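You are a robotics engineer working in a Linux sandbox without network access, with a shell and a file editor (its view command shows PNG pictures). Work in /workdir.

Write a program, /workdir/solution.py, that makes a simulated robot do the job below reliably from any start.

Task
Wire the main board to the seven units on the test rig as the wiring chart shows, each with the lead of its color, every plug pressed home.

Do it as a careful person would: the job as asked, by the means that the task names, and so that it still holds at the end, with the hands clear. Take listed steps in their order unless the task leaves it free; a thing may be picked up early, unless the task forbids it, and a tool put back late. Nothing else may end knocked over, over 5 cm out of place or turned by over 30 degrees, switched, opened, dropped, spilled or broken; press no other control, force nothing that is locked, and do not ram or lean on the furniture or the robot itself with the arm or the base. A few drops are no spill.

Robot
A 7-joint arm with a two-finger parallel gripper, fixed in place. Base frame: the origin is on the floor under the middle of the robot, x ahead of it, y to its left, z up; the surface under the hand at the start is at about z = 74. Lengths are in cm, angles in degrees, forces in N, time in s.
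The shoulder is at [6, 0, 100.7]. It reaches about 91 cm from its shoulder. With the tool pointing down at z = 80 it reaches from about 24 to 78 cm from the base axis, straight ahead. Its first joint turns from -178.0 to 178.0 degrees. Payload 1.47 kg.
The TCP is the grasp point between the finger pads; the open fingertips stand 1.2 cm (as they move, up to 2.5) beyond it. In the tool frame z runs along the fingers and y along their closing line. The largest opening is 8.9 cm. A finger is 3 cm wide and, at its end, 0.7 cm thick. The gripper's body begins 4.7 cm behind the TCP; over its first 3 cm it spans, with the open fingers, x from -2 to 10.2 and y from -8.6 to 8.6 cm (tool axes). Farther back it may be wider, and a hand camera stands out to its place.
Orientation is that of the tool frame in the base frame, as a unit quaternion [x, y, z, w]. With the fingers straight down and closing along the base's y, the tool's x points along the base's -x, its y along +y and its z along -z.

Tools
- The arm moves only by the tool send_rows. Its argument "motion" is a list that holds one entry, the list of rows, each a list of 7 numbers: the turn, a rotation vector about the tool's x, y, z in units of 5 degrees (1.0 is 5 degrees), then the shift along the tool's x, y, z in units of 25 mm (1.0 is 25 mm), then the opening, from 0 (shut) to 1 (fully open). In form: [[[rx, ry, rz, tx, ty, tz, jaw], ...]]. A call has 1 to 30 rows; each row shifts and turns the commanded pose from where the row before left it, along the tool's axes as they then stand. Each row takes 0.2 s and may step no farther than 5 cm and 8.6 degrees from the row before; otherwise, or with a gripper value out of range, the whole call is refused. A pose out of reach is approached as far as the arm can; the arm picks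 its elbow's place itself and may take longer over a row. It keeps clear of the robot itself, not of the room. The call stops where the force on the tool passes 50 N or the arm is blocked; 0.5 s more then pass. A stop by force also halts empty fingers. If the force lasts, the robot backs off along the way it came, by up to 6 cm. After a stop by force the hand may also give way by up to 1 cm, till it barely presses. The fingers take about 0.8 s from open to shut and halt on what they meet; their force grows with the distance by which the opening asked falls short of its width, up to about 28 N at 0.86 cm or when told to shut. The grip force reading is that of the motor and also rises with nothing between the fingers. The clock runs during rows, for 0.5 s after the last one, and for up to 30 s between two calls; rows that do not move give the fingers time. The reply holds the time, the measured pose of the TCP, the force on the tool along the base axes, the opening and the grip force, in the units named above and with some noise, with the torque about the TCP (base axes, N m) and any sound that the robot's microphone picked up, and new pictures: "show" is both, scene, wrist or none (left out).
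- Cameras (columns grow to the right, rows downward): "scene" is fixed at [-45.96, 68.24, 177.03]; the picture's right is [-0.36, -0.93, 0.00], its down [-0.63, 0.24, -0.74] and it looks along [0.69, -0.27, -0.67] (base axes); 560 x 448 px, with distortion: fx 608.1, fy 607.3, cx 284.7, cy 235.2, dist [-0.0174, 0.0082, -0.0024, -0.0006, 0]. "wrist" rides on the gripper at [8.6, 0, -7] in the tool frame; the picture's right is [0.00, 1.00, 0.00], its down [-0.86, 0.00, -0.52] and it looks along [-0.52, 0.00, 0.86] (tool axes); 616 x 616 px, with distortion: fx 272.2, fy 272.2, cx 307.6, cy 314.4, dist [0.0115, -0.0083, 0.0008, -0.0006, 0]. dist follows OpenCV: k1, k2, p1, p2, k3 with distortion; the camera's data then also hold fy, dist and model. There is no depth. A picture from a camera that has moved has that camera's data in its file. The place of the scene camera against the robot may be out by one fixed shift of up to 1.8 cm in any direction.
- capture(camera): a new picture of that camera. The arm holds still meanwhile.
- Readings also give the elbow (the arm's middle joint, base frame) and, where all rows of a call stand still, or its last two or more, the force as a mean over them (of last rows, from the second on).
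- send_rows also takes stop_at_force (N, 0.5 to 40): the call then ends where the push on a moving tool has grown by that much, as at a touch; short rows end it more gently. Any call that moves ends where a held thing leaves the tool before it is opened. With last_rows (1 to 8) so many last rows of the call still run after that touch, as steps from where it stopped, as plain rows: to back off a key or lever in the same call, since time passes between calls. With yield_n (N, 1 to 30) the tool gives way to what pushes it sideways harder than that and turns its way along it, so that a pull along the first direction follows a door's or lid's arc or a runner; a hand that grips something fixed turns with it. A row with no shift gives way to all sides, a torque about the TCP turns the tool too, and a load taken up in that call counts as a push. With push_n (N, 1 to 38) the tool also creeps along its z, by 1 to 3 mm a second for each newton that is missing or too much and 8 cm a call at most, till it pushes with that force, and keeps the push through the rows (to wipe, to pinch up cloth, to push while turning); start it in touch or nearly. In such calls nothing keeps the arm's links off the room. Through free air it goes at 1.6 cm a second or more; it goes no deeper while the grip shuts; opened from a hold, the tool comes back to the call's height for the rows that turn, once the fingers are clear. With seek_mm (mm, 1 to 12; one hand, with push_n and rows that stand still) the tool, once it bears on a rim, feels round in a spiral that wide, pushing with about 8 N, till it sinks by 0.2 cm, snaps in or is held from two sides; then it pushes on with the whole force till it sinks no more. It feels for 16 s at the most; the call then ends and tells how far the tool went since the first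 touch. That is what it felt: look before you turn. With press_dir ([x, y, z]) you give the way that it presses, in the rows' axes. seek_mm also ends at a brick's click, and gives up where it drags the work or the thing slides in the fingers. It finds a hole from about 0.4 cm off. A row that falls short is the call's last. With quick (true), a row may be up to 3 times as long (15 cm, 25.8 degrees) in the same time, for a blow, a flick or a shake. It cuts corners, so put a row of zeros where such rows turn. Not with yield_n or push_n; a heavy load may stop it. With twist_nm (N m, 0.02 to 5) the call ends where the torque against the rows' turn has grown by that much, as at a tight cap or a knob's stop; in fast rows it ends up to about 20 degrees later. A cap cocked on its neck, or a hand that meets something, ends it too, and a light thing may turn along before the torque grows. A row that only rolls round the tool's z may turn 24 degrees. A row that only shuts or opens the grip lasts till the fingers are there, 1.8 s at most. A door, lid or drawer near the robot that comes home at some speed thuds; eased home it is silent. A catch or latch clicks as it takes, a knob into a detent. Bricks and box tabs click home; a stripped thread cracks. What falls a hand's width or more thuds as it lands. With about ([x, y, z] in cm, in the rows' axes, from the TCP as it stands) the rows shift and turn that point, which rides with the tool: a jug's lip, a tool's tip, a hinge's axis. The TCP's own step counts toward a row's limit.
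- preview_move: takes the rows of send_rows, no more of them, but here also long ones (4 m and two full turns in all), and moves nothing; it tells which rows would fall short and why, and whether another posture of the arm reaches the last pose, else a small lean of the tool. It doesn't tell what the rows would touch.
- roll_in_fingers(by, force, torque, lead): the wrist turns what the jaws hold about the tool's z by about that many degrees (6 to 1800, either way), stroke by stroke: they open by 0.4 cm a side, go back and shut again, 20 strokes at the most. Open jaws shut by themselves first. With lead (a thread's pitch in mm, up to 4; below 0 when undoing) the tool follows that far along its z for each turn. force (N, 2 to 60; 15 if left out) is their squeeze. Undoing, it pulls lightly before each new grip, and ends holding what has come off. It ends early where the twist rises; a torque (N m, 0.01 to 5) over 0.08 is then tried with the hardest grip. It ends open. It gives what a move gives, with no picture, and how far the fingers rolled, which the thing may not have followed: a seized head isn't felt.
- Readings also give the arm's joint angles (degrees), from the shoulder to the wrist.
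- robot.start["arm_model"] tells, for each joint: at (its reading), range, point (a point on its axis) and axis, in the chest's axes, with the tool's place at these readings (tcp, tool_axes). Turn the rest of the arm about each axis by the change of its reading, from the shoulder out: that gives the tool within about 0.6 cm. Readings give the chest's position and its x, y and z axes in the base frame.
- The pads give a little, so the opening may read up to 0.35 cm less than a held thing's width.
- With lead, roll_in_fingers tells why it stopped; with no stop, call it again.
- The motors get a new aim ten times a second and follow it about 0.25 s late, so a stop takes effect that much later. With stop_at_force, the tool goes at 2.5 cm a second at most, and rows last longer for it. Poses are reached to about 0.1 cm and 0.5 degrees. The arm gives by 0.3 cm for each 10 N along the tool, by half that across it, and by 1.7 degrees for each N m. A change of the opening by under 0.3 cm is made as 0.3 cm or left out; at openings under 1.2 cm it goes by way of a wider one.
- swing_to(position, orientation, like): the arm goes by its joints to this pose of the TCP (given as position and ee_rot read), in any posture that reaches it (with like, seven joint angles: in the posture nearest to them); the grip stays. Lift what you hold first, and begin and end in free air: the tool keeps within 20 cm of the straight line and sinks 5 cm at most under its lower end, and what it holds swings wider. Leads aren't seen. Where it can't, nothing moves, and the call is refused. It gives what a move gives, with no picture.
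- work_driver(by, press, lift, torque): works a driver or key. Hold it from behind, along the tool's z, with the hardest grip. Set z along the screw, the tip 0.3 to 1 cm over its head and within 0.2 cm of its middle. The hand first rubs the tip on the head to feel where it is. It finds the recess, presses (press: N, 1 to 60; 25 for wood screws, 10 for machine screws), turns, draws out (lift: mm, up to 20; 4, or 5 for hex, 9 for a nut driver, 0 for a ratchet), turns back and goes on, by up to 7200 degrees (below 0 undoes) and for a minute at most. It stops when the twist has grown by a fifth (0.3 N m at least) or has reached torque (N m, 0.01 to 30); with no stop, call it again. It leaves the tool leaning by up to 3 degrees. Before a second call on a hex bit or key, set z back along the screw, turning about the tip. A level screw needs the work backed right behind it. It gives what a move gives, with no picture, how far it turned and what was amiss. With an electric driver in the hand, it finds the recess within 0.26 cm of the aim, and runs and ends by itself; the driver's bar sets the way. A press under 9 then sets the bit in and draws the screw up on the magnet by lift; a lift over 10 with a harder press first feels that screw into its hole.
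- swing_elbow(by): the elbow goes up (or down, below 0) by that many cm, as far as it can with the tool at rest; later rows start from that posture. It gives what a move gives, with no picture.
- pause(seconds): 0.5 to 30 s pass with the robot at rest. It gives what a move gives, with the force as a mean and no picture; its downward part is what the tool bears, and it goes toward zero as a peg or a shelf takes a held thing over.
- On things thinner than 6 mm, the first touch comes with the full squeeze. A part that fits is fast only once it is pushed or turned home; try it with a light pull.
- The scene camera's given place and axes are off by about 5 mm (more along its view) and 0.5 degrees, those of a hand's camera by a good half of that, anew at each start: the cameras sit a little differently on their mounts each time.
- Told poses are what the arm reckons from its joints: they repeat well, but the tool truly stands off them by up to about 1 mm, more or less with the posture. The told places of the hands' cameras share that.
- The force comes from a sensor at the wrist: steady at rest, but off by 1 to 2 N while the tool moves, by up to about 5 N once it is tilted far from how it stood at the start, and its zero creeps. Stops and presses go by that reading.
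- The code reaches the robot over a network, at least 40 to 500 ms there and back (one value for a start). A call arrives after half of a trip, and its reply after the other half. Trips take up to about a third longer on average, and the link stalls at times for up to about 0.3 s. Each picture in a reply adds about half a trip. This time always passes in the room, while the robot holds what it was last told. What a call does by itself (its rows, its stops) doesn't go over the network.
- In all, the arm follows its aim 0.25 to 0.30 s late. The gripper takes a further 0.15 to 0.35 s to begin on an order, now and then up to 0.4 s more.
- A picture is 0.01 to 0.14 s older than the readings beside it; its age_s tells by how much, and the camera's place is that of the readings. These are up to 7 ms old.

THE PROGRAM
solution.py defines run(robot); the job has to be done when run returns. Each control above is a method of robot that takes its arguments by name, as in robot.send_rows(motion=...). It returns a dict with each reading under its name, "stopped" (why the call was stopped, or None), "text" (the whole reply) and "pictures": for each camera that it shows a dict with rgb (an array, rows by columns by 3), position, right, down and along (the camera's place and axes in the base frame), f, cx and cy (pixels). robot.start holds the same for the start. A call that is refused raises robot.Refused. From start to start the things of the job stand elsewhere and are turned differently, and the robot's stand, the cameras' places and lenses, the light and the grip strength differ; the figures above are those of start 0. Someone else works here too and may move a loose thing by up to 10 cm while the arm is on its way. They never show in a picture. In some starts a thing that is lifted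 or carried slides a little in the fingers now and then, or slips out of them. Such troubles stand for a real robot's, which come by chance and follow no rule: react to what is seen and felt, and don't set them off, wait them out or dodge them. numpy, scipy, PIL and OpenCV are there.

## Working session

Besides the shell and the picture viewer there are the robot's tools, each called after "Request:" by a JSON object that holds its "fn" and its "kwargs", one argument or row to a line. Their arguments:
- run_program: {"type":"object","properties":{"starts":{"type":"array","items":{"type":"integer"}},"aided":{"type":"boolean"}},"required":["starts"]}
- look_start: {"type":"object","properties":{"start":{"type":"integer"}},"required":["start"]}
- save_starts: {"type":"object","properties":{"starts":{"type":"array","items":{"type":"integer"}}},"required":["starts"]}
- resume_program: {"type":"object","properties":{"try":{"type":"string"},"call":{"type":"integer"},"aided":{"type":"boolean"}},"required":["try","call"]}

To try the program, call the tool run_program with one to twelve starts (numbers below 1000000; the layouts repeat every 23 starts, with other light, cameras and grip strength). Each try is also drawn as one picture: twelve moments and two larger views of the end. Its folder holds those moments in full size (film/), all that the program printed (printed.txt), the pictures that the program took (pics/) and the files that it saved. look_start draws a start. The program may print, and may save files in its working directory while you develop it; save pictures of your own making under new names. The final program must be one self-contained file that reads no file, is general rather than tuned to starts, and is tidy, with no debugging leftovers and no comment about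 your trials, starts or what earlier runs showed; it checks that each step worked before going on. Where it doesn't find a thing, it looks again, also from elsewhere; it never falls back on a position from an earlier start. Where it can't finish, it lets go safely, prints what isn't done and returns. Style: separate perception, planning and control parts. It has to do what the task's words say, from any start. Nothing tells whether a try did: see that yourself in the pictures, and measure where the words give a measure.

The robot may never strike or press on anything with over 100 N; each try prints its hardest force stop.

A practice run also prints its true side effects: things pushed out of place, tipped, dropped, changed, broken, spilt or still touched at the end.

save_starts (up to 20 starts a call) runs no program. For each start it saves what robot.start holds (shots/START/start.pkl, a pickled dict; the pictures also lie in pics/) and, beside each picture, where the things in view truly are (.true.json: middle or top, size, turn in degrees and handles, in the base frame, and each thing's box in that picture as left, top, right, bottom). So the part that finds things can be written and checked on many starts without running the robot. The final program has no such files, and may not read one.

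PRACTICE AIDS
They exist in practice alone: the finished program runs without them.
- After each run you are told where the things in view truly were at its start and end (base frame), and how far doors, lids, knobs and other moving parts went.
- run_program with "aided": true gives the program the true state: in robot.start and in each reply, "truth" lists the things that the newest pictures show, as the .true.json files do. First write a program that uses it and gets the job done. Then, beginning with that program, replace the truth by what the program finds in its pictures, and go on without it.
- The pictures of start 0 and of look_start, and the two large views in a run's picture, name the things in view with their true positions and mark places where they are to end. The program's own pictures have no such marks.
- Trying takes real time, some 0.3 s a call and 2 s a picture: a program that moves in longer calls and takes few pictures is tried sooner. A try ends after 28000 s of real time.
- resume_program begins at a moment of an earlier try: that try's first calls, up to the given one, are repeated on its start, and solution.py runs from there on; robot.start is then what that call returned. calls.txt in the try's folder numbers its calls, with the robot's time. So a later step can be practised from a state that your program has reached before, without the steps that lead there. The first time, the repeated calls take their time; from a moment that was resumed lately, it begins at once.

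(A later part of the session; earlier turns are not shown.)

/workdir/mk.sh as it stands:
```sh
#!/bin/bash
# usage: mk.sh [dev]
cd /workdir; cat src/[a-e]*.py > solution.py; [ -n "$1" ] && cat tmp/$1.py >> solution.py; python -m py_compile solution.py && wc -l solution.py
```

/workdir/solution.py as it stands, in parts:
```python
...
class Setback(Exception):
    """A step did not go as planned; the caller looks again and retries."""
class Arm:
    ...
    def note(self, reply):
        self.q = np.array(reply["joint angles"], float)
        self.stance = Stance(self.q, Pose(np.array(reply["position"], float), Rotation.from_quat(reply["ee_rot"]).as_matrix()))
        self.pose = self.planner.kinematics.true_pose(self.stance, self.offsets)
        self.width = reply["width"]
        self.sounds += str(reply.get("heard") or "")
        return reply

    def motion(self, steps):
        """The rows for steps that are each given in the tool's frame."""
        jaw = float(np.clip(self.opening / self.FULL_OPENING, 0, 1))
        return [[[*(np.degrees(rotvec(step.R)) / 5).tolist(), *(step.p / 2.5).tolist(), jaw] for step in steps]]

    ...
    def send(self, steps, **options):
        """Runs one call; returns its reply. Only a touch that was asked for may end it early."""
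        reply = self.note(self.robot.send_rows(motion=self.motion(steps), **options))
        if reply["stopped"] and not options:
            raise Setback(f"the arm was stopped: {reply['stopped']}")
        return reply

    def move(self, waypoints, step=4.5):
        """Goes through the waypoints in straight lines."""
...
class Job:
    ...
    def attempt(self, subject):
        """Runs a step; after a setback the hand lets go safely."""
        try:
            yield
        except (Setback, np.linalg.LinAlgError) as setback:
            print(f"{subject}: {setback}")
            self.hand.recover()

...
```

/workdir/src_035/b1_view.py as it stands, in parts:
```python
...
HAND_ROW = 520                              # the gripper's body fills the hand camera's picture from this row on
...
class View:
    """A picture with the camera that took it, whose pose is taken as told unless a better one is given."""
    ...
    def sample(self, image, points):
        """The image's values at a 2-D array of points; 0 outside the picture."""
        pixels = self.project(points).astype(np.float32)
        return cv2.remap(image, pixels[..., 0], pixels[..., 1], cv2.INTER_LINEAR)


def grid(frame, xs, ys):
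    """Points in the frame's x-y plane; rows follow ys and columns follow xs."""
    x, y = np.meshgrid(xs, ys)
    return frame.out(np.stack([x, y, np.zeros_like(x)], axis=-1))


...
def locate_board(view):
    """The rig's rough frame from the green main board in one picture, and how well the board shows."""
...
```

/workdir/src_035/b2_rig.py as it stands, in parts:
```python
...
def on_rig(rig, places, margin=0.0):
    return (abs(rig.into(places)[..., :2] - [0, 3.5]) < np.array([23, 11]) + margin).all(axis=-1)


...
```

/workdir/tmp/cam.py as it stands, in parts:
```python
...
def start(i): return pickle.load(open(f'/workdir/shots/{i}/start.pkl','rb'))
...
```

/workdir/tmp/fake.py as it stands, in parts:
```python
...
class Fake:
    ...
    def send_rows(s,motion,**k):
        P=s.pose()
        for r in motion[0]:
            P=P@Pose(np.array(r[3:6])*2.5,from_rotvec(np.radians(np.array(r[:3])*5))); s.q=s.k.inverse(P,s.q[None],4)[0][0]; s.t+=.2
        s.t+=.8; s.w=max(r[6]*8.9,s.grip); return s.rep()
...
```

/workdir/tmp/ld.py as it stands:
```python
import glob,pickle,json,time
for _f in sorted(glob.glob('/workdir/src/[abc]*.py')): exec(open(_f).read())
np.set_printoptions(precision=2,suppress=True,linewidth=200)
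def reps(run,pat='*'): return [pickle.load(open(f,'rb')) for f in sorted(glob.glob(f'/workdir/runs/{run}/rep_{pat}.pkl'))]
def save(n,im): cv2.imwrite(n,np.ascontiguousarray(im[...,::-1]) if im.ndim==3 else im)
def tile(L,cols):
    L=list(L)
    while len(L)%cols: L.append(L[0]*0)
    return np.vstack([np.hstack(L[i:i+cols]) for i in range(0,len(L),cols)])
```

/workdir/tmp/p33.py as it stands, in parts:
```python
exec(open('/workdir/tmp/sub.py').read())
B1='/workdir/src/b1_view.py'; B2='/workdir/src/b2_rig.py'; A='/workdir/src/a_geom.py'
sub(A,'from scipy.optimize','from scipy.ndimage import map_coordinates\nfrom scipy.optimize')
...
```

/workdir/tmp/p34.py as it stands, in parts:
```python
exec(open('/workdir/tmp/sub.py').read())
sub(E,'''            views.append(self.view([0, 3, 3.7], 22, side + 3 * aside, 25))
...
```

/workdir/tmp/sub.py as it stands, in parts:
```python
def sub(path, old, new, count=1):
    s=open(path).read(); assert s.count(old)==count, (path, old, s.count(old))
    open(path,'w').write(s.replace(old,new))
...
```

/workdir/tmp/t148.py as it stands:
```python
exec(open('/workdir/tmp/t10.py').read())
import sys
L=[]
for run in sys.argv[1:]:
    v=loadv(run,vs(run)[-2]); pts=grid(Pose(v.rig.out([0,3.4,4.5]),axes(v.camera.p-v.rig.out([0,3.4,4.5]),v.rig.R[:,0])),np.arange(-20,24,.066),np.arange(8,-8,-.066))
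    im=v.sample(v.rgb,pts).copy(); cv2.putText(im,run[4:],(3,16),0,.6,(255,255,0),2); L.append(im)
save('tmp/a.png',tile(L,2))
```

View /workdir/tmp/a.png

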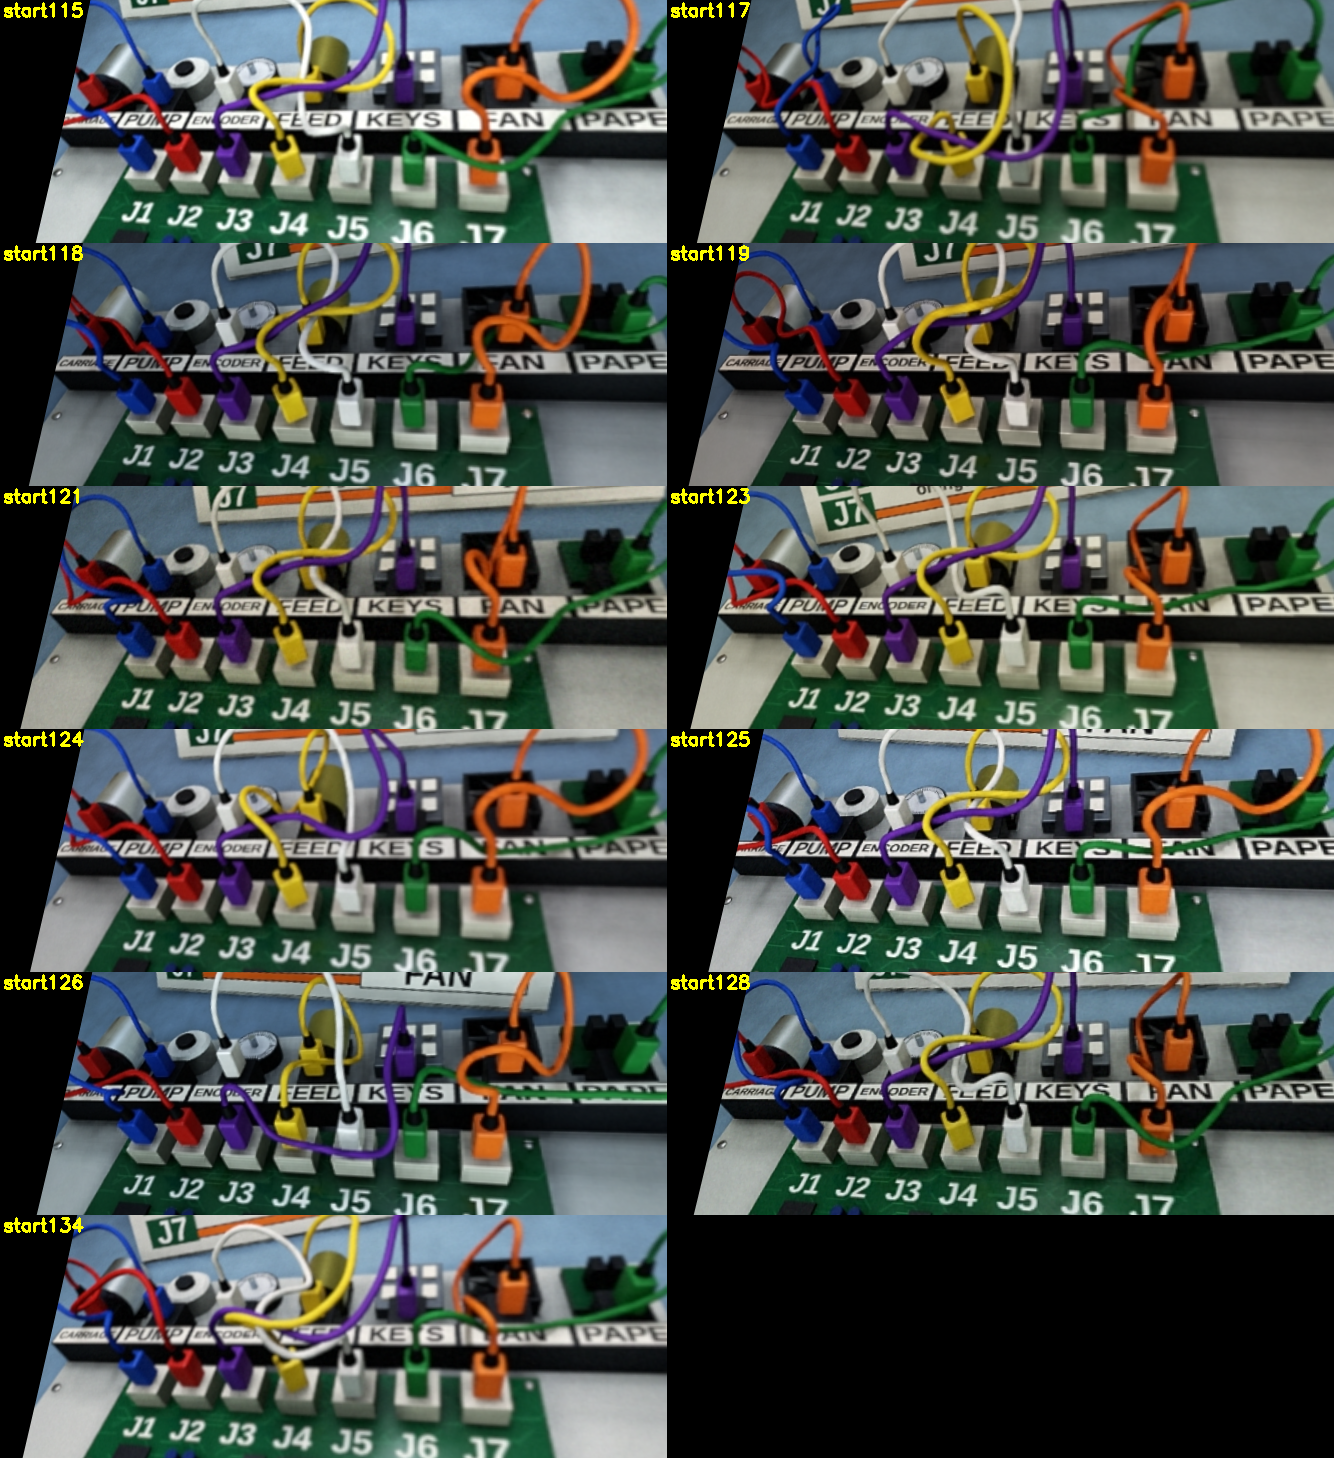

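```bash
cd /workdir && cat > tmp/p.py <<'E'
exec(open('/workdir/tmp/sub.py').read())
A='/workdir/src/a_geom.py'
sub(D,'''        reply = self.note(self.robot.send_rows(motion=self.motion(steps), **options))
        if reply["stopped"] and not options:
''','''        try:
            reply = self.note(self.robot.send_rows(motion=self.motion(steps), **options))
        except self.robot.Refused as refusal:
            raise Setback(f"a move was refused: {refusal}") from refusal
        if reply["stopped"] and not options:
''')
sub(E,"except (Setback, np.linalg.LinAlgError) as setback:","except (Setback, ValueError, cv2.error, self.arm.robot.Refused) as setback:")
s=open(A).read()
open(A,'w').write('''"""Wires the main board to the seven units of the test rig, as the wiring chart shows.

Perception finds the rig, reads the chart and fits the plugs' poses to the hand camera's pictures.
Planning chooses grips, arm postures and ways for which hand, arm and cords have room.
Control carries each plug to its socket, presses it home by force and sound, and checks the result.

Lengths are in cm, angles in degrees and forces in N.
"""

'''+s)
E
python tmp/p.py; ./mk.sh; python -m pyflakes solution.py 2>&1 | head; awk 'length>125' solution.py | wc -l; awk 'length>130' solution.py | cut -c1-200
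```

```text
2061 solution.py
python3.13: No module named pyflakes
12
```

Request:
{"fn": "save_starts", "kwargs": {
  "starts": [220,221,222,223,224,225,226,227,228,229,230,231,232,233,234,235,236,237,238,239]
}}

```text
shots/220: start.pkl, pics/000_scene.true.json, pics/000_wrist.true.json
shots/221: start.pkl, pics/000_scene.true.json, pics/000_wrist.true.json
shots/222: start.pkl, pics/000_scene.true.json, pics/000_wrist.true.json
shots/223: start.pkl, pics/000_scene.true.json, pics/000_wrist.true.json
shots/224: start.pkl, pics/000_scene.true.json, pics/000_wrist.true.json
shots/225: start.pkl, pics/000_scene.true.json, pics/000_wrist.true.json
shots/226: start.pkl, pics/000_scene.true.json, pics/000_wrist.true.json
shots/227: start.pkl, pics/000_scene.true.json, pics/000_wrist.true.json
shots/228: start.pkl, pics/000_scene.true.json, pics/000_wrist.true.json
shots/229: start.pkl, pics/000_scene.true.json, pics/000_wrist.true.json
shots/230: start.pkl, pics/000_scene.true.json, pics/000_wrist.true.json
shots/231: start.pkl, pics/000_scene.true.json, pics/000_wrist.true.json
shots/232: start.pkl, pics/000_scene.true.json, pics/000_wrist.true.json
shots/233: start.pkl, pics/000_scene.true.json, pics/000_wrist.true.json
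shots/234: start.pkl, pics/000_scene.true.json, pics/000_wrist.true.json
shots/235: start.pkl, pics/000_scene.true.json, pics/000_wrist.true.json
shots/236: start.pkl, pics/000_scene.true.json, pics/000_wrist.true.json
shots/237: start.pkl, pics/000_scene.true.json, pics/000_wrist.true.json
shots/238: start.pkl, pics/000_scene.true.json, pics/000_wrist.true.json
shots/239: start.pkl, pics/000_scene.true.json, pics/000_wrist.true.json
```

Request:
{"fn": "save_starts", "kwargs": {
  "starts": [240,241,242,243,244,245,246,247,248,249,250,251,252,253,254,255,256,257,258,259]
}}

```text
shots/240: start.pkl, pics/000_scene.true.json, pics/000_wrist.true.json
shots/241: start.pkl, pics/000_scene.true.json, pics/000_wrist.true.json
shots/242: start.pkl, pics/000_scene.true.json, pics/000_wrist.true.json
shots/243: start.pkl, pics/000_scene.true.json, pics/000_wrist.true.json
shots/244: start.pkl, pics/000_scene.true.json, pics/000_wrist.true.json
shots/245: start.pkl, pics/000_scene.true.json, pics/000_wrist.true.json
shots/246: start.pkl, pics/000_scene.true.json, pics/000_wrist.true.json
shots/247: start.pkl, pics/000_scene.true.json, pics/000_wrist.true.json
shots/248: start.pkl, pics/000_scene.true.json, pics/000_wrist.true.json
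shots/249: start.pkl, pics/000_scene.true.json, pics/000_wrist.true.json
shots/250: start.pkl, pics/000_scene.true.json, pics/000_wrist.true.json
shots/251: start.pkl, pics/000_scene.true.json, pics/000_wrist.true.json
shots/252: start.pkl, pics/000_scene.true.json, pics/000_wrist.true.json
shots/253: start.pkl, pics/000_scene.true.json, pics/000_wrist.true.json
shots/254: start.pkl, pics/000_scene.true.json, pics/000_wrist.true.json
shots/255: start.pkl, pics/000_scene.true.json, pics/000_wrist.true.json
shots/256: start.pkl, pics/000_scene.true.json, pics/000_wrist.true.json
shots/257: start.pkl, pics/000_scene.true.json, pics/000_wrist.true.json
shots/258: start.pkl, pics/000_scene.true.json, pics/000_wrist.true.json
shots/259: start.pkl, pics/000_scene.true.json, pics/000_wrist.true.json
```

Request:
{"fn": "save_starts", "kwargs": {
  "starts": [260,261,262,263,264,265,266,267,268,269,270,271,272,273,274,275,276,277,278,279]
}}

```text
shots/260: start.pkl, pics/000_scene.true.json, pics/000_wrist.true.json
shots/261: start.pkl, pics/000_scene.true.json, pics/000_wrist.true.json
shots/262: start.pkl, pics/000_scene.true.json, pics/000_wrist.true.json
shots/263: start.pkl, pics/000_scene.true.json, pics/000_wrist.true.json
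shots/264: start.pkl, pics/000_scene.true.json, pics/000_wrist.true.json
shots/265: start.pkl, pics/000_scene.true.json, pics/000_wrist.true.json
shots/266: start.pkl, pics/000_scene.true.json, pics/000_wrist.true.json
shots/267: start.pkl, pics/000_scene.true.json, pics/000_wrist.true.json
shots/268: start.pkl, pics/000_scene.true.json, pics/000_wrist.true.json
shots/269: start.pkl, pics/000_scene.true.json, pics/000_wrist.true.json
shots/270: start.pkl, pics/000_scene.true.json, pics/000_wrist.true.json
shots/271: start.pkl, pics/000_scene.true.json, pics/000_wrist.true.json
shots/272: start.pkl, pics/000_scene.true.json, pics/000_wrist.true.json
shots/273: start.pkl, pics/000_scene.true.json, pics/000_wrist.true.json
shots/274: start.pkl, pics/000_scene.true.json, pics/000_wrist.true.json
shots/275: start.pkl, pics/000_scene.true.json, pics/000_wrist.true.json
shots/276: start.pkl, pics/000_scene.true.json, pics/000_wrist.true.json
shots/277: start.pkl, pics/000_scene.true.json, pics/000_wrist.true.json
shots/278: start.pkl, pics/000_scene.true.json, pics/000_wrist.true.json
shots/279: start.pkl, pics/000_scene.true.json, pics/000_wrist.true.json
```

```bash
cd /workdir && cat > tmp/t149.py <<'E'
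exec(open('/workdir/tmp/ld.py').read())
import sys
R=[]
for k in sys.argv[1:]:
    st=pickle.load(open(f'/workdir/shots/{k}/start.pkl','rb')); w=st['pictures']['wrist']['rgb']; s=View(st['pictures']['scene']); v=View(st['pictures']['wrist'])
    (r1,s1),(r2,s2)=locate_board(v),locate_board(s); rig=r1 if s1>s2 else r2
    pts=grid(rig,np.arange(-45.,46),np.arange(-17.,15)); c=v.sample(np.float32(w[:HAND_ROW]),pts)[~on_rig(rig,pts,2)]; lit=c[c.min(axis=1)>25]
    m=np.median(lit,axis=0); g=np.float32(w).mean(2); noise=np.mean(np.minimum(abs(g-cv2.medianBlur(g,3)),4)[540:600,200:400])
    gx=cv2.Laplacian(cv2.GaussianBlur(g,(0,0),.7),cv2.CV_32F); g2=cv2.Laplacian(cv2.GaussianBlur(g,(0,0),2.),cv2.CV_32F); sharp=np.percentile(abs(gx),99)/np.percentile(abs(g2),99)
    t=np.array([.79,1,1.16])/(m/m[1]); R.append((int(k),m[1],t[0]/t[2],t[0]*t[2],noise,sharp,max(s1,s2),np.linalg.norm(r1.p-r2.p)))
R=np.array(R)
for j,n in enumerate(['bright','r/b','green','noise','sharp','board','disagree'],1):
    o=np.argsort(R[:,j]); print(n,'median %.2f'%np.median(R[:,j]),[(int(R[i,0]),round(float(R[i,j]),2)) for i in list(o[:4])+list(o[-4:])])
E
python tmp/t149.py $(seq 200 279)
```

```text
bright median 113.95 [(279, 79.13), (200, 80.03), (256, 83.4), (257, 84.11), (264, 158.33), (235, 163.27), (265, 186.69), (215, 202.15)]
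r/b median 0.99 [(265, 0.81), (206, 0.82), (236, 0.85), (204, 0.85), (275, 1.17), (214, 1.18), (243, 1.19), (269, 1.26)]
green median 1.00 [(272, 0.92), (219, 0.93), (279, 0.94), (200, 0.94), (237, 1.06), (229, 1.08), (242, 1.09), (236, 1.1)]
noise median 0.73 [(259, 0.34), (210, 0.35), (228, 0.35), (201, 0.38), (279, 1.28), (277, 1.3), (209, 1.33), (219, 1.38)]
sharp median 4.76 [(245, 2.89), (204, 3.22), (258, 3.23), (249, 3.4), (212, 6.71), (211, 6.75), (243, 6.94), (242, 7.37)]
board median 0.49 [(225, 0.28), (271, 0.38), (213, 0.39), (266, 0.43), (208, 0.56), (269, 0.56), (216, 0.57), (210, 0.58)]
disagree median 1.50 [(270, 0.0), (273, 0.41), (225, 0.5), (229, 0.5), (258, 13.81), (213, 35.77), (251, 45.75), (276, 55.48)]
```

```bash
cd /workdir && ./mk.sh dev && cp -r src src_036
```

```text
2162 solution.py
```

Request:
{"fn": "run_program", "kwargs": {
  "starts": [120,206,215,265,279,245,236,225,269,219]
}}

```text
start 120: the program ran to its end; ended at 1967 s after 1036 calls; force stops 0; side effects: none; picture: runs/040_start120/film.png
truly, at the start (base frame, cm): red lead middle [56.1, -47.1, 74.3]; red plug middle [42.6, -42.7, 74.7], turned -102.0 degrees; red plug middle [69.3, -52.5, 74.7], turned -108.0 degrees; blue lead middle [53.6, 20.0, 74.3]; blue plug middle [39.3, 19.9, 74.7], turned -90.0 degrees; blue plug middle [67.9, 19.9, 74.7], turned -90.0 degrees; white lead middle [57.9, 8.4, 74.3]; white plug middle [43.6, 7.8, 74.6], turned -88.0 degrees; white plug middle [72.2, 8.7, 74.6], turned -88.0 degrees; yellow lead middle [60.8, -47.2, 74.5]; yellow plug middle [46.6, -48.6, 74.7], turned -86.0 degrees; yellow plug middle [75.0, -45.1, 74.7], turned -79.0 degrees; purple lead middle [52.2, -58.1, 74.3]; purple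 plug middle [37.9, -58.8, 74.6], turned -88.0 degrees; purple plug middle [66.5, -57.6, 74.6], turned -88.0 degrees; orange lead middle [58.4, 15.4, 74.3]
truly, at the end (base frame, cm): red lead middle [58.0, -3.1, 81.0]; red plug middle [61.6, 0.2, 78.6], turned -1.0 degrees; red plug middle [54.7, -11.8, 79.0], turned 1.0 degrees; blue lead middle [56.1, -5.9, 84.9]; blue plug middle [61.4, -6.2, 78.6], turned 2.0 degrees; blue plug middle [54.7, -8.1, 79.0], turned -1.0 degrees; white lead middle [59.5, -17.5, 82.7]; white plug middle [61.6, -12.6, 78.6], turned 180.0 degrees; white plug middle [54.8, -22.6, 79.1], turned 179.0 degrees; yellow lead middle [59.4, -21.2, 83.2]; yellow plug middle [61.6, -19.0, 78.6], turned -90.0 degrees; yellow plug middle [54.6, -19.0, 79.0], turned 120.0 degrees; purple lead middle [58.2, -22.2, 85.1]; purple plug middle [61.5, -25.4, 78.7], turned 1.0 degrees; purple plug middle [54.7, -15.4, 79.0], turned 1.0 degrees; orange lead middle [59.6, -32.5, 82.3]
seated 14 time 1966.3

start 206: the program ran to its end; ended at 1538 s after 921 calls; force stops 0; side effects: none; picture: runs/040_start206/film.png
truly, at the start (base frame, cm): red lead middle [50.0, -53.0, 74.3]; red plug middle [35.7, -52.8, 74.7], turned -91.0 degrees; red plug middle [64.3, -53.4, 74.7], turned -91.0 degrees; blue lead middle [53.2, 11.8, 74.7]; blue plug middle [40.1, 17.6, 74.7], turned -114.0 degrees; blue plug middle [66.3, 6.1, 74.7], turned -114.0 degrees; white lead middle [45.8, 7.3, 74.3]; white plug middle [31.7, 4.6, 74.6], turned -80.0 degrees; white plug middle [59.8, 9.8, 74.6], turned -80.0 degrees; yellow lead middle [41.5, -44.3, 74.3]; yellow plug middle [27.4, -42.0, 74.7], turned -100.0 degrees; yellow plug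 middle [55.6, -46.8, 74.7], turned -100.0 degrees; purple lead middle [53.4, -60.2, 74.3]; purple plug middle [39.4, -63.0, 74.6], turned -79.0 degrees; purple plug middle [67.5, -57.6, 74.6], turned -79.0 degrees; orange lead middle [52.9, 11.8, 74.3]
truly, at the end (base frame, cm): red lead middle [48.3, -3.3, 81.3]; red plug middle [51.6, 0.2, 78.6], turned 0.0 degrees; red plug middle [44.7, -11.7, 79.0], turned 1.0 degrees; blue lead middle [49.5, -3.9, 83.3]; blue plug middle [51.6, -6.2, 78.6], turned 0.0 degrees; blue plug middle [44.6, -8.3, 79.0], turned 0.0 degrees; white lead middle [51.2, -19.0, 82.8]; white plug middle [44.6, -22.6, 79.1], turned 0.0 degrees; white plug middle [51.6, -12.6, 78.6], turned 0.0 degrees; yellow lead middle [51.4, -18.5, 81.4]; yellow plug middle [51.6, -19.0, 78.6], turned -90.0 degrees; yellow plug middle [44.7, -19.0, 79.0], turned 121.0 degrees; purple lead middle [45.5, -22.4, 81.6]; purple plug middle [44.8, -15.4, 79.1], turned 180.0 degrees; purple plug middle [51.4, -25.4, 78.7], turned 180.0 degrees; orange lead middle [49.7, -32.7, 81.2]
purple lead: the flat purple plug sits askew in the fingers
seated 14 time 1537.8

start 215: the program ran to its end; ended at 1436 s after 766 calls; force stops 0; side effects: none; picture: runs/040_start215/film.png
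truly, at the start (base frame, cm): red lead middle [52.5, -52.5, 74.3]; red plug middle [38.1, -52.5, 74.7], turned -91.0 degrees; red plug middle [66.8, -52.8, 74.7], turned -91.0 degrees; blue lead middle [55.5, 20.6, 74.3]; blue plug middle [41.2, 21.5, 74.7], turned -94.0 degrees; blue plug middle [69.8, 19.6, 74.7], turned -94.0 degrees; white lead middle [53.9, 6.7, 74.3]; white plug middle [39.9, 3.9, 74.6], turned -79.0 degrees; white plug middle [68.0, 9.4, 74.6], turned -79.0 degrees; yellow lead middle [60.5, -46.8, 74.3]; yellow plug middle [46.1, -46.2, 74.7], turned -93.0 degrees; yellow plug middle [74.7, -47.6, 74.7], turned -93.0 degrees; purple lead middle [53.0, -58.5, 74.3]; purple plug middle [38.7, -57.2, 74.6], turned -95.0 degrees; purple plug middle [67.2, -59.9, 74.6], turned -95.0 degrees; orange lead middle [58.9, 12.8, 74.3]
truly, at the end (base frame, cm): red lead middle [58.1, -3.1, 81.0]; red plug middle [61.6, 0.2, 78.6], turned 0.0 degrees; red plug middle [54.7, -11.7, 79.0], turned 1.0 degrees; blue lead middle [58.4, -4.8, 84.7]; blue plug middle [61.5, -6.2, 78.6], turned 1.0 degrees; blue plug middle [54.6, -8.1, 79.0], turned 1.0 degrees; white lead middle [59.8, -18.5, 83.7]; white plug middle [61.6, -12.6, 78.6], turned 180.0 degrees; white plug middle [54.7, -22.6, 79.1], turned -179.0 degrees; yellow lead middle [59.4, -21.3, 83.5]; yellow plug middle [61.6, -19.0, 78.6], turned -90.0 degrees; yellow plug middle [54.6, -19.0, 79.0], turned 120.0 degrees; purple lead middle [57.8, -22.4, 84.6]; purple plug middle [61.6, -25.5, 78.7], turned 1.0 degrees; purple plug middle [54.6, -15.4, 79.0], turned 0.0 degrees; orange lead middle [59.9, -32.1, 81.7]
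seated 14 time 1435.2

start 265: the program ran to its end; ended at 1644 s after 808 calls; force stops 0; side effects: none; picture: runs/040_start265/film.png
truly, at the start (base frame, cm): red lead middle [53.9, -56.6, 74.3]; red plug middle [39.6, -56.7, 74.7], turned -90.0 degrees; red plug middle [68.3, -56.7, 74.7], turned -90.0 degrees; blue lead middle [57.0, 16.7, 74.3]; blue plug middle [43.0, 13.9, 74.7], turned -79.0 degrees; blue plug middle [71.1, 19.4, 74.7], turned -79.0 degrees; white lead middle [45.4, 7.7, 74.3]; white plug middle [32.0, 12.7, 74.6], turned -111.0 degrees; white plug middle [58.7, 2.4, 74.6], turned -111.0 degrees; yellow lead middle [53.3, -52.3, 74.3]; yellow plug middle [39.0, -53.4, 74.7], turned -86.0 degrees; yellow plug middle [67.6, -51.5, 74.7], turned -86.0 degrees; purple lead middle [52.2, -60.6, 74.3]; purple plug middle [37.9, -60.0, 74.6], turned -93.0 degrees; purple plug middle [66.5, -61.4, 74.6], turned -93.0 degrees; orange lead middle [59.3, 7.7, 74.3]
truly, at the end (base frame, cm): red lead middle [53.0, -8.1, 81.4]; red plug middle [56.6, -4.8, 78.6], turned 0.0 degrees; red plug middle [49.7, -16.7, 79.0], turned 1.0 degrees; blue lead middle [54.0, -9.5, 83.2]; blue plug middle [56.6, -11.2, 78.6], turned 0.0 degrees; blue plug middle [49.6, -13.2, 79.0], turned 1.0 degrees; white lead middle [56.1, -23.9, 84.0]; white plug middle [56.6, -17.6, 78.6], turned 180.0 degrees; white plug middle [49.7, -27.6, 79.0], turned 179.0 degrees; yellow lead middle [54.9, -26.4, 83.7]; yellow plug middle [56.6, -24.0, 78.6], turned -90.0 degrees; yellow plug middle [49.6, -24.0, 79.0], turned 90.0 degrees; purple lead middle [53.6, -27.4, 84.7]; purple plug middle [56.6, -30.4, 78.7], turned 1.0 degrees; purple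 plug middle [49.7, -20.4, 79.0], turned 1.0 degrees; orange lead middle [55.7, -35.3, 80.2]
seated 14 time 1643.0

start 279: the program ran to its end; ended at 1490 s after 931 calls; force stops 0; side effects: none; picture: runs/040_start279/film.png
truly, at the start (base frame, cm): red lead middle [58.5, -53.3, 74.5]; red plug middle [44.9, -57.2, 74.7], turned -84.0 degrees; red plug middle [70.5, -45.8, 74.7], turned -48.0 degrees; blue lead middle [65.2, 26.6, 74.3]; blue plug middle [50.9, 25.6, 74.7], turned -86.0 degrees; blue plug middle [79.5, 27.5, 74.7], turned -86.0 degrees; white lead middle [51.1, 11.7, 74.3]; white plug middle [37.4, 7.5, 74.6], turned -73.0 degrees; white plug middle [64.8, 15.7, 74.6], turned -73.0 degrees; yellow lead middle [53.7, -41.0, 74.3]; yellow plug middle [39.5, -43.1, 74.7], turned -82.0 degrees; yellow plug middle [67.9, -39.1, 74.7], turned -82.0 degrees; purple lead middle [56.9, -51.3, 74.3]; purple plug middle [42.8, -49.6, 74.6], turned -93.0 degrees; purple plug middle [70.8, -53.7, 74.6], turned -94.0 degrees; orange lead middle [52.0, 19.2, 74.3]
truly, at the end (base frame, cm): red lead middle [60.4, 0.5, 81.2]; red plug middle [61.6, 5.2, 78.6], turned -180.0 degrees; red plug middle [54.7, -6.7, 79.0], turned 90.0 degrees; blue lead middle [61.3, -0.5, 81.7]; blue plug middle [61.6, -1.2, 78.6], turned 0.0 degrees; blue plug middle [54.8, -3.2, 79.0], turned 1.0 degrees; white lead middle [60.8, -13.8, 84.6]; white plug middle [61.6, -7.6, 78.6], turned 180.0 degrees; white plug middle [54.7, -17.7, 79.1], turned 180.0 degrees; yellow lead middle [57.0, -16.2, 84.3]; yellow plug middle [61.5, -14.0, 78.6], turned -180.0 degrees; yellow plug middle [54.6, -14.0, 79.0], turned 120.0 degrees; purple lead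 middle [56.0, -17.4, 84.5]; purple plug middle [61.5, -20.4, 78.7], turned 1.0 degrees; purple plug middle [54.7, -10.4, 79.2], turned 0.0 degrees; orange lead middle [59.5, -26.6, 82.7]
yellow lead: something is in the way of the yellow plug
yellow lead: the arm finds no pose from which to look
red lead: the fingers did not close squarely on the red plug
seated 14 time 1489.5

start 245: the program ran to its end; ended at 1514 s after 938 calls; force stops 0; side effects: none; picture: runs/040_start245/film.png
truly, at the start (base frame, cm): red lead middle [58.5, -45.9, 74.5]; red plug middle [44.8, -50.3, 74.7], turned -74.0 degrees; red plug middle [72.1, -41.5, 74.7], turned -70.0 degrees; blue lead middle [48.6, 20.2, 74.3]; blue plug middle [34.3, 19.6, 74.7], turned -88.0 degrees; blue plug middle [63.0, 20.6, 74.7], turned -88.0 degrees; white lead middle [57.0, 13.3, 74.3]; white plug middle [43.1, 9.7, 74.6], turned -72.0 degrees; white plug middle [71.0, 16.0, 74.6], turned -77.0 degrees; yellow lead middle [54.1, -46.7, 74.3]; yellow plug middle [40.0, -44.7, 74.7], turned -88.0 degrees; yellow plug middle [67.7, -50.5, 74.7], turned -101.0 degrees; purple lead middle [46.7, -52.3, 74.3]; purple plug middle [32.6, -50.2, 74.6], turned -99.0 degrees; purple plug middle [60.8, -54.6, 74.6], turned -99.0 degrees; orange lead middle [48.7, 8.3, 74.3]
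truly, at the end (base frame, cm): red lead middle [52.9, -3.1, 81.3]; red plug middle [56.6, 0.2, 78.6], turned 0.0 degrees; red plug middle [49.7, -11.8, 79.0], turned -1.0 degrees; blue lead middle [52.2, -5.2, 85.3]; blue plug middle [56.4, -6.2, 78.6], turned 1.0 degrees; blue plug middle [49.6, -8.2, 79.0], turned 0.0 degrees; white lead middle [55.5, -19.1, 83.4]; white plug middle [56.6, -12.6, 78.6], turned -180.0 degrees; white plug middle [49.6, -22.5, 79.1], turned -180.0 degrees; yellow lead middle [55.8, -21.9, 83.3]; yellow plug middle [56.6, -19.0, 78.6], turned -91.0 degrees; yellow plug middle [49.7, -19.1, 79.0], turned 117.0 degrees; purple lead middle [54.9, -20.3, 82.4]; purple plug middle [49.7, -15.4, 79.0], turned -179.0 degrees; purple plug middle [56.5, -25.4, 78.6], turned -180.0 degrees; orange lead middle [54.1, -31.9, 80.8]
green lead: the arm finds no way on with the plug
purple lead: the flat purple plug sits askew in the fingers
seated 14 time 1513.4

start 236: the program ran to its end; ended at 1509 s after 891 calls; force stops 0; side effects: none; picture: runs/040_start236/film.png
truly, at the start (base frame, cm): red lead middle [58.1, -50.7, 74.3]; red plug middle [44.3, -47.0, 74.7], turned -105.0 degrees; red plug middle [71.9, -54.6, 74.7], turned -105.0 degrees; blue lead middle [58.0, 29.3, 74.3]; blue plug middle [43.9, 32.1, 74.7], turned -101.0 degrees; blue plug middle [72.0, 26.4, 74.7], turned -101.0 degrees; white lead middle [48.5, 12.9, 74.3]; white plug middle [34.3, 10.6, 74.6], turned -81.0 degrees; white plug middle [62.6, 15.0, 74.6], turned -82.0 degrees; yellow lead middle [55.7, -42.9, 74.3]; yellow plug middle [41.8, -39.4, 74.7], turned -105.0 degrees; yellow plug middle [69.5, -46.6, 74.7], turned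 -105.0 degrees; purple lead middle [51.3, -57.4, 74.3]; purple plug middle [37.0, -58.1, 74.6], turned -88.0 degrees; purple plug middle [65.6, -56.9, 74.6], turned -88.0 degrees; orange lead middle [59.4, 17.6, 74.3]
truly, at the end (base frame, cm): red lead middle [53.1, 1.8, 81.0]; red plug middle [56.5, 5.2, 78.6], turned 0.0 degrees; red plug middle [49.7, -6.8, 79.0], turned 0.0 degrees; blue lead middle [51.5, -0.5, 85.4]; blue plug middle [56.4, -1.2, 78.6], turned 2.0 degrees; blue plug middle [49.6, -3.2, 79.0], turned -1.0 degrees; white lead middle [54.5, -12.0, 83.6]; white plug middle [56.6, -7.6, 78.6], turned 180.0 degrees; white plug middle [49.7, -17.5, 79.1], turned 179.0 degrees; yellow lead middle [54.6, -16.2, 83.1]; yellow plug middle [56.6, -14.0, 78.6], turned -90.0 degrees; yellow plug middle [49.6, -14.0, 79.0], turned 120.0 degrees; purple lead middle [52.4, -17.4, 84.4]; purple plug middle [56.6, -20.5, 78.6], turned 1.0 degrees; purple plug middle [49.7, -10.4, 79.0], turned 1.0 degrees; orange lead middle [54.5, -27.1, 81.9]
green lead: the arm finds no way on with the plug
blue lead: something is in the way of the blue plug
blue lead: something is in the way of the blue plug
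seated 14 time 1508.3

start 225: the program ran to its end; ended at 1476 s after 940 calls; force stops 0; side effects: none; picture: runs/040_start225/film.png
truly, at the start (base frame, cm): red lead middle [47.5, -47.1, 74.4]; red plug middle [33.2, -46.5, 74.7], turned -94.0 degrees; red plug middle [61.8, -47.1, 74.7], turned -87.0 degrees; blue lead middle [50.8, 21.9, 74.3]; blue plug middle [36.6, 23.6, 74.7], turned -100.0 degrees; blue plug middle [64.8, 18.7, 74.7], turned -100.0 degrees; white lead middle [52.4, 10.6, 74.3]; white plug middle [38.1, 11.8, 74.6], turned -95.0 degrees; white plug middle [66.6, 9.1, 74.6], turned -95.0 degrees; yellow lead middle [42.2, -38.2, 74.3]; yellow plug middle [28.0, -36.0, 74.7], turned -98.0 degrees; yellow plug middle [56.5, -39.5, 74.7], turned -91.0 degrees; purple lead middle [55.1, -49.0, 74.3]; purple plug middle [40.9, -50.4, 74.6], turned -88.0 degrees; purple plug middle [69.3, -48.0, 74.6], turned -87.0 degrees; orange lead middle [43.6, 19.7, 74.3]
truly, at the end (base frame, cm): red lead middle [47.5, 1.9, 82.0]; red plug middle [51.6, 5.2, 78.6], turned 30.0 degrees; red plug middle [44.7, -6.8, 79.0], turned 0.0 degrees; blue lead middle [48.5, 0.8, 83.4]; blue plug middle [51.6, -1.2, 78.6], turned 1.0 degrees; blue plug middle [44.7, -3.2, 79.0], turned 0.0 degrees; white lead middle [49.8, -13.7, 83.8]; white plug middle [51.6, -7.6, 78.6], turned 180.0 degrees; white plug middle [44.6, -17.7, 79.1], turned 180.0 degrees; yellow lead middle [49.2, -16.3, 83.7]; yellow plug middle [51.5, -14.0, 78.6], turned -90.0 degrees; yellow plug middle [44.7, -14.0, 79.0], turned 122.0 degrees; purple lead middle [48.3, -17.2, 84.8]; purple plug middle [51.5, -20.4, 78.6], turned 1.0 degrees; purple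 plug middle [44.7, -10.4, 79.0], turned 0.0 degrees; orange lead middle [49.3, -27.7, 82.6]
seated 14 time 1476.0

start 269: the program ran to its end; ended at 1370 s after 837 calls; force stops 0; side effects: none; picture: runs/040_start269/film.png
truly, at the start (base frame, cm): red lead middle [55.5, -41.0, 74.4]; red plug middle [41.3, -41.8, 74.7], turned -90.0 degrees; red plug middle [69.6, -38.5, 74.7], turned -74.0 degrees; blue lead middle [53.8, 29.3, 74.3]; blue plug middle [39.5, 29.6, 74.7], turned -92.0 degrees; blue plug middle [68.1, 28.8, 74.7], turned -92.0 degrees; white lead middle [55.8, 20.8, 74.3]; white plug middle [41.5, 20.1, 74.6], turned -89.0 degrees; white plug middle [70.1, 21.7, 74.6], turned -85.0 degrees; yellow lead middle [63.4, -40.4, 74.3]; yellow plug middle [49.3, -38.2, 74.7], turned -99.0 degrees; yellow plug middle [77.5, -42.7, 74.7], turned -96.0 degrees; purple lead middle [56.2, -50.3, 74.3]; purple plug middle [42.2, -53.5, 74.6], turned -77.0 degrees; purple plug middle [70.2, -47.3, 74.6], turned -77.0 degrees; orange lead middle [65.4, 23.9, 74.3]
truly, at the end (base frame, cm): red lead middle [58.3, 6.8, 81.4]; red plug middle [61.6, 10.2, 78.6], turned 0.0 degrees; red plug middle [54.6, -1.7, 79.0], turned 2.0 degrees; blue lead middle [58.8, 5.1, 83.6]; blue plug middle [61.5, 3.8, 78.6], turned 0.0 degrees; blue plug middle [54.6, 1.8, 79.0], turned 0.0 degrees; white lead middle [59.3, -7.6, 82.7]; white plug middle [61.5, -2.6, 78.6], turned 180.0 degrees; white plug middle [54.8, -12.7, 79.1], turned 179.0 degrees; yellow lead middle [59.4, -11.1, 83.4]; yellow plug middle [61.6, -9.0, 78.6], turned -90.0 degrees; yellow plug middle [54.6, -9.0, 79.0], turned 119.0 degrees; purple lead middle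 [58.1, -12.3, 85.2]; purple plug middle [61.5, -15.5, 78.7], turned 1.0 degrees; purple plug middle [54.7, -5.4, 79.0], turned 0.0 degrees; orange lead middle [58.7, -23.0, 83.4]
purple lead: the arm finds no way on with the plug
red lead: the arm finds no way on with the plug
seated 14 time 1369.5

start 219: the program ran to its end; ended at 1806 s after 941 calls; force stops 0; side effects: none; picture: runs/040_start219/film.png
truly, at the start (base frame, cm): red lead middle [53.9, -56.6, 74.3]; red plug middle [39.6, -56.7, 74.7], turned -90.0 degrees; red plug middle [68.3, -56.7, 74.7], turned -90.0 degrees; blue lead middle [57.0, 16.7, 74.3]; blue plug middle [43.0, 13.9, 74.7], turned -79.0 degrees; blue plug middle [71.1, 19.4, 74.7], turned -79.0 degrees; white lead middle [45.4, 7.7, 74.3]; white plug middle [32.0, 12.7, 74.6], turned -111.0 degrees; white plug middle [58.7, 2.4, 74.6], turned -111.0 degrees; yellow lead middle [53.3, -52.3, 74.3]; yellow plug middle [39.0, -53.4, 74.7], turned -86.0 degrees; yellow plug middle [67.6, -51.5, 74.7], turned -86.0 degrees; purple lead middle [52.2, -60.6, 74.3]; purple plug middle [37.9, -60.0, 74.6], turned -93.0 degrees; purple plug middle [66.5, -61.4, 74.6], turned -93.0 degrees; orange lead middle [59.3, 7.7, 74.3]
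truly, at the end (base frame, cm): red lead middle [53.1, -8.1, 81.5]; red plug middle [56.6, -4.8, 78.6], turned 0.0 degrees; red plug middle [49.7, -16.7, 79.0], turned 0.0 degrees; blue lead middle [54.0, -9.8, 83.5]; blue plug middle [56.6, -11.2, 78.6], turned 0.0 degrees; blue plug middle [49.6, -13.2, 79.0], turned 0.0 degrees; white lead middle [56.1, -23.7, 84.1]; white plug middle [56.6, -17.6, 78.6], turned 180.0 degrees; white plug middle [49.8, -27.5, 79.1], turned 180.0 degrees; yellow lead middle [54.9, -26.4, 83.8]; yellow plug middle [56.6, -24.0, 78.6], turned -90.0 degrees; yellow plug middle [49.6, -24.0, 79.0], turned 90.0 degrees; purple lead middle [53.8, -27.4, 84.8]; purple plug middle [56.6, -30.4, 78.6], turned 1.0 degrees; purple plug middle [49.8, -20.4, 79.0], turned 1.0 degrees; orange lead middle [53.3, -38.2, 80.8]
orange lead: the plug did not go home
seated 14 time 1805.4
```

```bash
cd /workdir; python tmp/ev.py 040_start{120,206,215,265,279,245,236,225,269,219}; for s in 120 206 215 265 279 245 236 225 269 219; do echo $s $(grep "check" runs/040_start$s/log.txt | tail -1 | cut -c1-170) $(tail -1 runs/040_start$s/log.txt | grep -o snap | wc -l) $(tail -1 runs/040_start$s/log.txt | grep -o pop | wc -l); done; grep -A9 "connect_board purple" runs/040_start279/log.txt | cut -c1-200; ls runs/040_start279 | grep -v pkl; python tmp/t148.py 040_start{120,206,215,265,279,245,236,225,269,219}
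```

```text
start120 whA:62/0 whB:55/-180 grA:68/0 grB:57/-180 229.puAlay puA:68/-180 puB:62/-90r yeA:62/-60 yeB:64/-90r reA:68/-180 reB:54/-90 blA:68/-180 blB:50/-90r orA:68/0x2r orB:59/-90 733.orBHOOK 789.orBPOP,THUD 808.orBAGAIN 820.P5 862.orBnone 879.orBnogrip 887.orBlay orB:63/-90
start206 48.whAlay whA:56/0 whB:53/-180 grA:68/0 grB:55/-180 251.puAnogrip 267.puAlay puA:68/-180 335.puBnogrip 343.puBlay 369.puB!SETBACK_connect_othe 380.puBnogrip 391.puBlay puB:65/0r yeA:56/-60 yeB:61/-90 reA:68/-180 reB:62/-90 blA:68/-180x2r blB:54/-90 orA:68/0 orB:55/-90r
start215 whA:62/0 whB:56/-180 grA:68/0 grB:58/-180 puA:68/-180 puB:59/-90 yeA:62/-60 yeB:62/-90 reA:68/-180 reB:54/-90 blA:68/-180 blB:51/-90 orA:68/0 orB:63/-90
start265 whA:67/0x2r whB:58/-180 grA:68/0 grB:57/-180r 234.puAlay puA:68/-180 puB:60/-90r yeA:68/-90 yeB:63/-90 reA:68/-180 reB:52/-90 blA:62/-180 blB:51/-90 orA:68/0 orB:56/-90rr
start279 whA:56/0 whB:55/-180 grA:68/0 grB:56/-180 puA:68/-180 puB:59/-90 309.yeA!in_the_way 322.yeA!no_pose 353.yeAlay yeA:62/-60 yeB:61/-90 458.yeBHOOK reA:68/-180 534.reB!squarely reB:66/-90 blA:68/-180 blB:63/-90 orA:62/0 orB:67/-90 769.orBHOOK 784.orBAGAIN 796.P5 814.AGAIN 824.P6
start245 whA:62/0 whB:54/-180 134.grA!no_way_on grA:53/0 grB:56/-180 247.puAlay puA:69/-180 317.puBnogrip 328.puBlay 354.puB!SETBACK_connect_othe puB:66/0r yeA:56/-60 yeB:62/-90 reA:56/-180 reB:52/-90 blA:68/-180 blB:51/-90 orA:62/0 782.orBIN(58/-90,x1) 815.orBIN(58/-90,x2) orB:58/-90x3rrrr
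start236 whA:62/0x2r whB:56/-180 147.grA!no_way_on grA:53/0 grB:56/-180r puA:68/-180 puB:60/-90r yeA:62/-60 yeB:62/-90 reA:68/-180 reB:55/-90r blA:68/-180 589.blB!in_the_way 630.blBlay blB:50/-90 678.blBHOOK orA:68/0 orB:60/-90x3
start225 whA:50/0 whB:56/-180 grA:68/0 grB:56/-180 puA:68/-180 puB:57/-90 yeA:56/-60 yeB:61/-90r reA:68/-180 reB:53/-60 blA:68/-180 blB:51/-90 orA:68/0 orB:66/-90 669.orBHOOK 725.orBPOP,THUD 746.orBAGAIN 756.P5 795.orBnone orB:60/-90
start269 whA:68/0 whB:56/-180x3 grA:68/0 grB:57/-180 239.puA!no_way_on puA:53/-180 puB:59/-90 yeA:56/-60 yeB:63/-90r 463.reA!no_way_on reA:53/-180 reB:62/-90 blA:68/-180 blB:50/-90 orA:68/0 orB:70/-90r
start219 whA:68/0 whB:55/-180 grA:68/0 grB:57/-180 224.puAlay puA:68/-180 puB:59/-90r yeA:68/-90 yeB:63/-90 reA:68/-180 reB:53/-90 blA:62/-180 blB:50/-90 orA:68/0r 718.orBIN(57/-90,x1) 752.orBIN(57/-90,x2) 786.orBIN(57/-90,x3) 786.orB!not_go orB:66/-90x3
120 [953 1966s] check blJ 0.7 blU 0.8 reJ 0.8 reU 0.8 puJ 0.8 puU 0.5 yeJ 0.8 yeU 0.3 whJ 0.5 whU 0.3 grJ 0.7 grU 0.6 orJ 0.9 orU 0.6 | out [] 15 1
206 [844 1538s] check blJ 0.9 blU 0.8 reJ 0.9 reU 0.7 puJ 0.8 puU 0.5 yeJ 0.6 yeU 0.3 whJ 0.4 whU 0.6 grJ 0.6 grU 0.7 orJ 0.8 orU 0.7 | out [] 14 0
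215 [704 1435s] check blJ 0.8 blU 0.8 reJ 0.7 reU 0.5 puJ 0.7 puU 0.4 yeJ 0.9 yeU 0.3 whJ 0.4 whU 0.3 grJ 0.8 grU 0.8 orJ 0.6 orU 0.8 | out [] 14 0
265 [742 1643s] check blJ 0.8 blU 0.7 reJ 0.7 reU 0.6 puJ 0.7 puU 0.2 yeJ 0.8 yeU 0.2 whJ 0.4 whU 0.2 grJ 0.8 grU 0.8 orJ 0.4 orU 0.6 | out [] 14 0
279 [855 1490s] check blJ 0.9 blU 0.7 reJ 0.9 reU 0.9 puJ 0.7 puU 0.8 yeJ 0.8 yeU 0.4 whJ 0.4 whU 0.6 grJ 0.7 grU 0.7 orJ 0.9 orU 0.4 | out [] 14 0
245 [865 1513s] check blJ 0.8 blU 0.8 reJ 0.8 reU 0.5 puJ 0.7 puU 0.5 yeJ 0.8 yeU 0.3 whJ 0.3 whU 0.4 grJ 0.8 grU 0.8 orJ 0.5 orU 0.7 | out [] 14 0
236 [820 1508s] check blJ 0.9 blU 0.8 reJ 0.8 reU 0.7 puJ 0.8 puU 0.5 yeJ 0.9 yeU 0.3 whJ 0.5 whU 0.5 grJ 0.8 grU 0.7 orJ 0.9 orU 0.6 | out [] 14 0
225 [865 1476s] check blJ 0.8 blU 0.5 reJ 0.8 reU 0.8 puJ 0.8 puU 0.6 yeJ 0.8 yeU 0.5 whJ 0.4 whU 0.4 grJ 0.8 grU 0.6 orJ 0.8 orU 0.4 | out [] 15 1
269 [767 1370s] check blJ 0.9 blU 0.8 reJ 0.9 reU 0.6 puJ 0.8 puU 0.5 yeJ 0.9 yeU 0.3 whJ 0.4 whU 0.3 grJ 0.8 grU 0.7 orJ 0.9 orU 0.7 | out [] 14 0
219 [873 1805s] check blJ 0.8 blU 0.8 reJ 0.8 reU 0.6 puJ 0.8 puU 0.3 yeJ 0.8 yeU 0.3 whJ 0.4 whU 0.2 grJ 0.8 grU 0.4 orJ 0.2 orU 0.6 | out [] 14 0
[203 369s] == connect_board purple
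[209 380s]   inspect purple [39.7 16.1  0.6] [84. -0.  0.] h 0.0 
[219 394s]   grasped lean 68 w 1.8 open 3.4 tipx -0.44 width 1.79 N 28.3 
[225 412s]   carried side 180 w 1.79 
[243 440s]    press 1.00/0 0.85/2 0.74/5 0.65/10 0.50/11 0.42/13 0.01/10snap -0.01/15 -0.02/19 -0.03/23
[243 440s]   HOME off [ 0.04  0.03 -0.02]
[247 450s] == connect_other_end purple
[255 461s]   inspect purple [11.9 -9.3  1.3] [-99.  22.  90.] h 0.0 
[263 477s]   grasped lean 59 w 1.2 open 2.8 tipx -1.20 width 1.22 N 27.6 
[266 482s]   carried side -90 w 1.22 
calls.txt
film
film.png
log.txt
pics
printed.txt
solution.py
```

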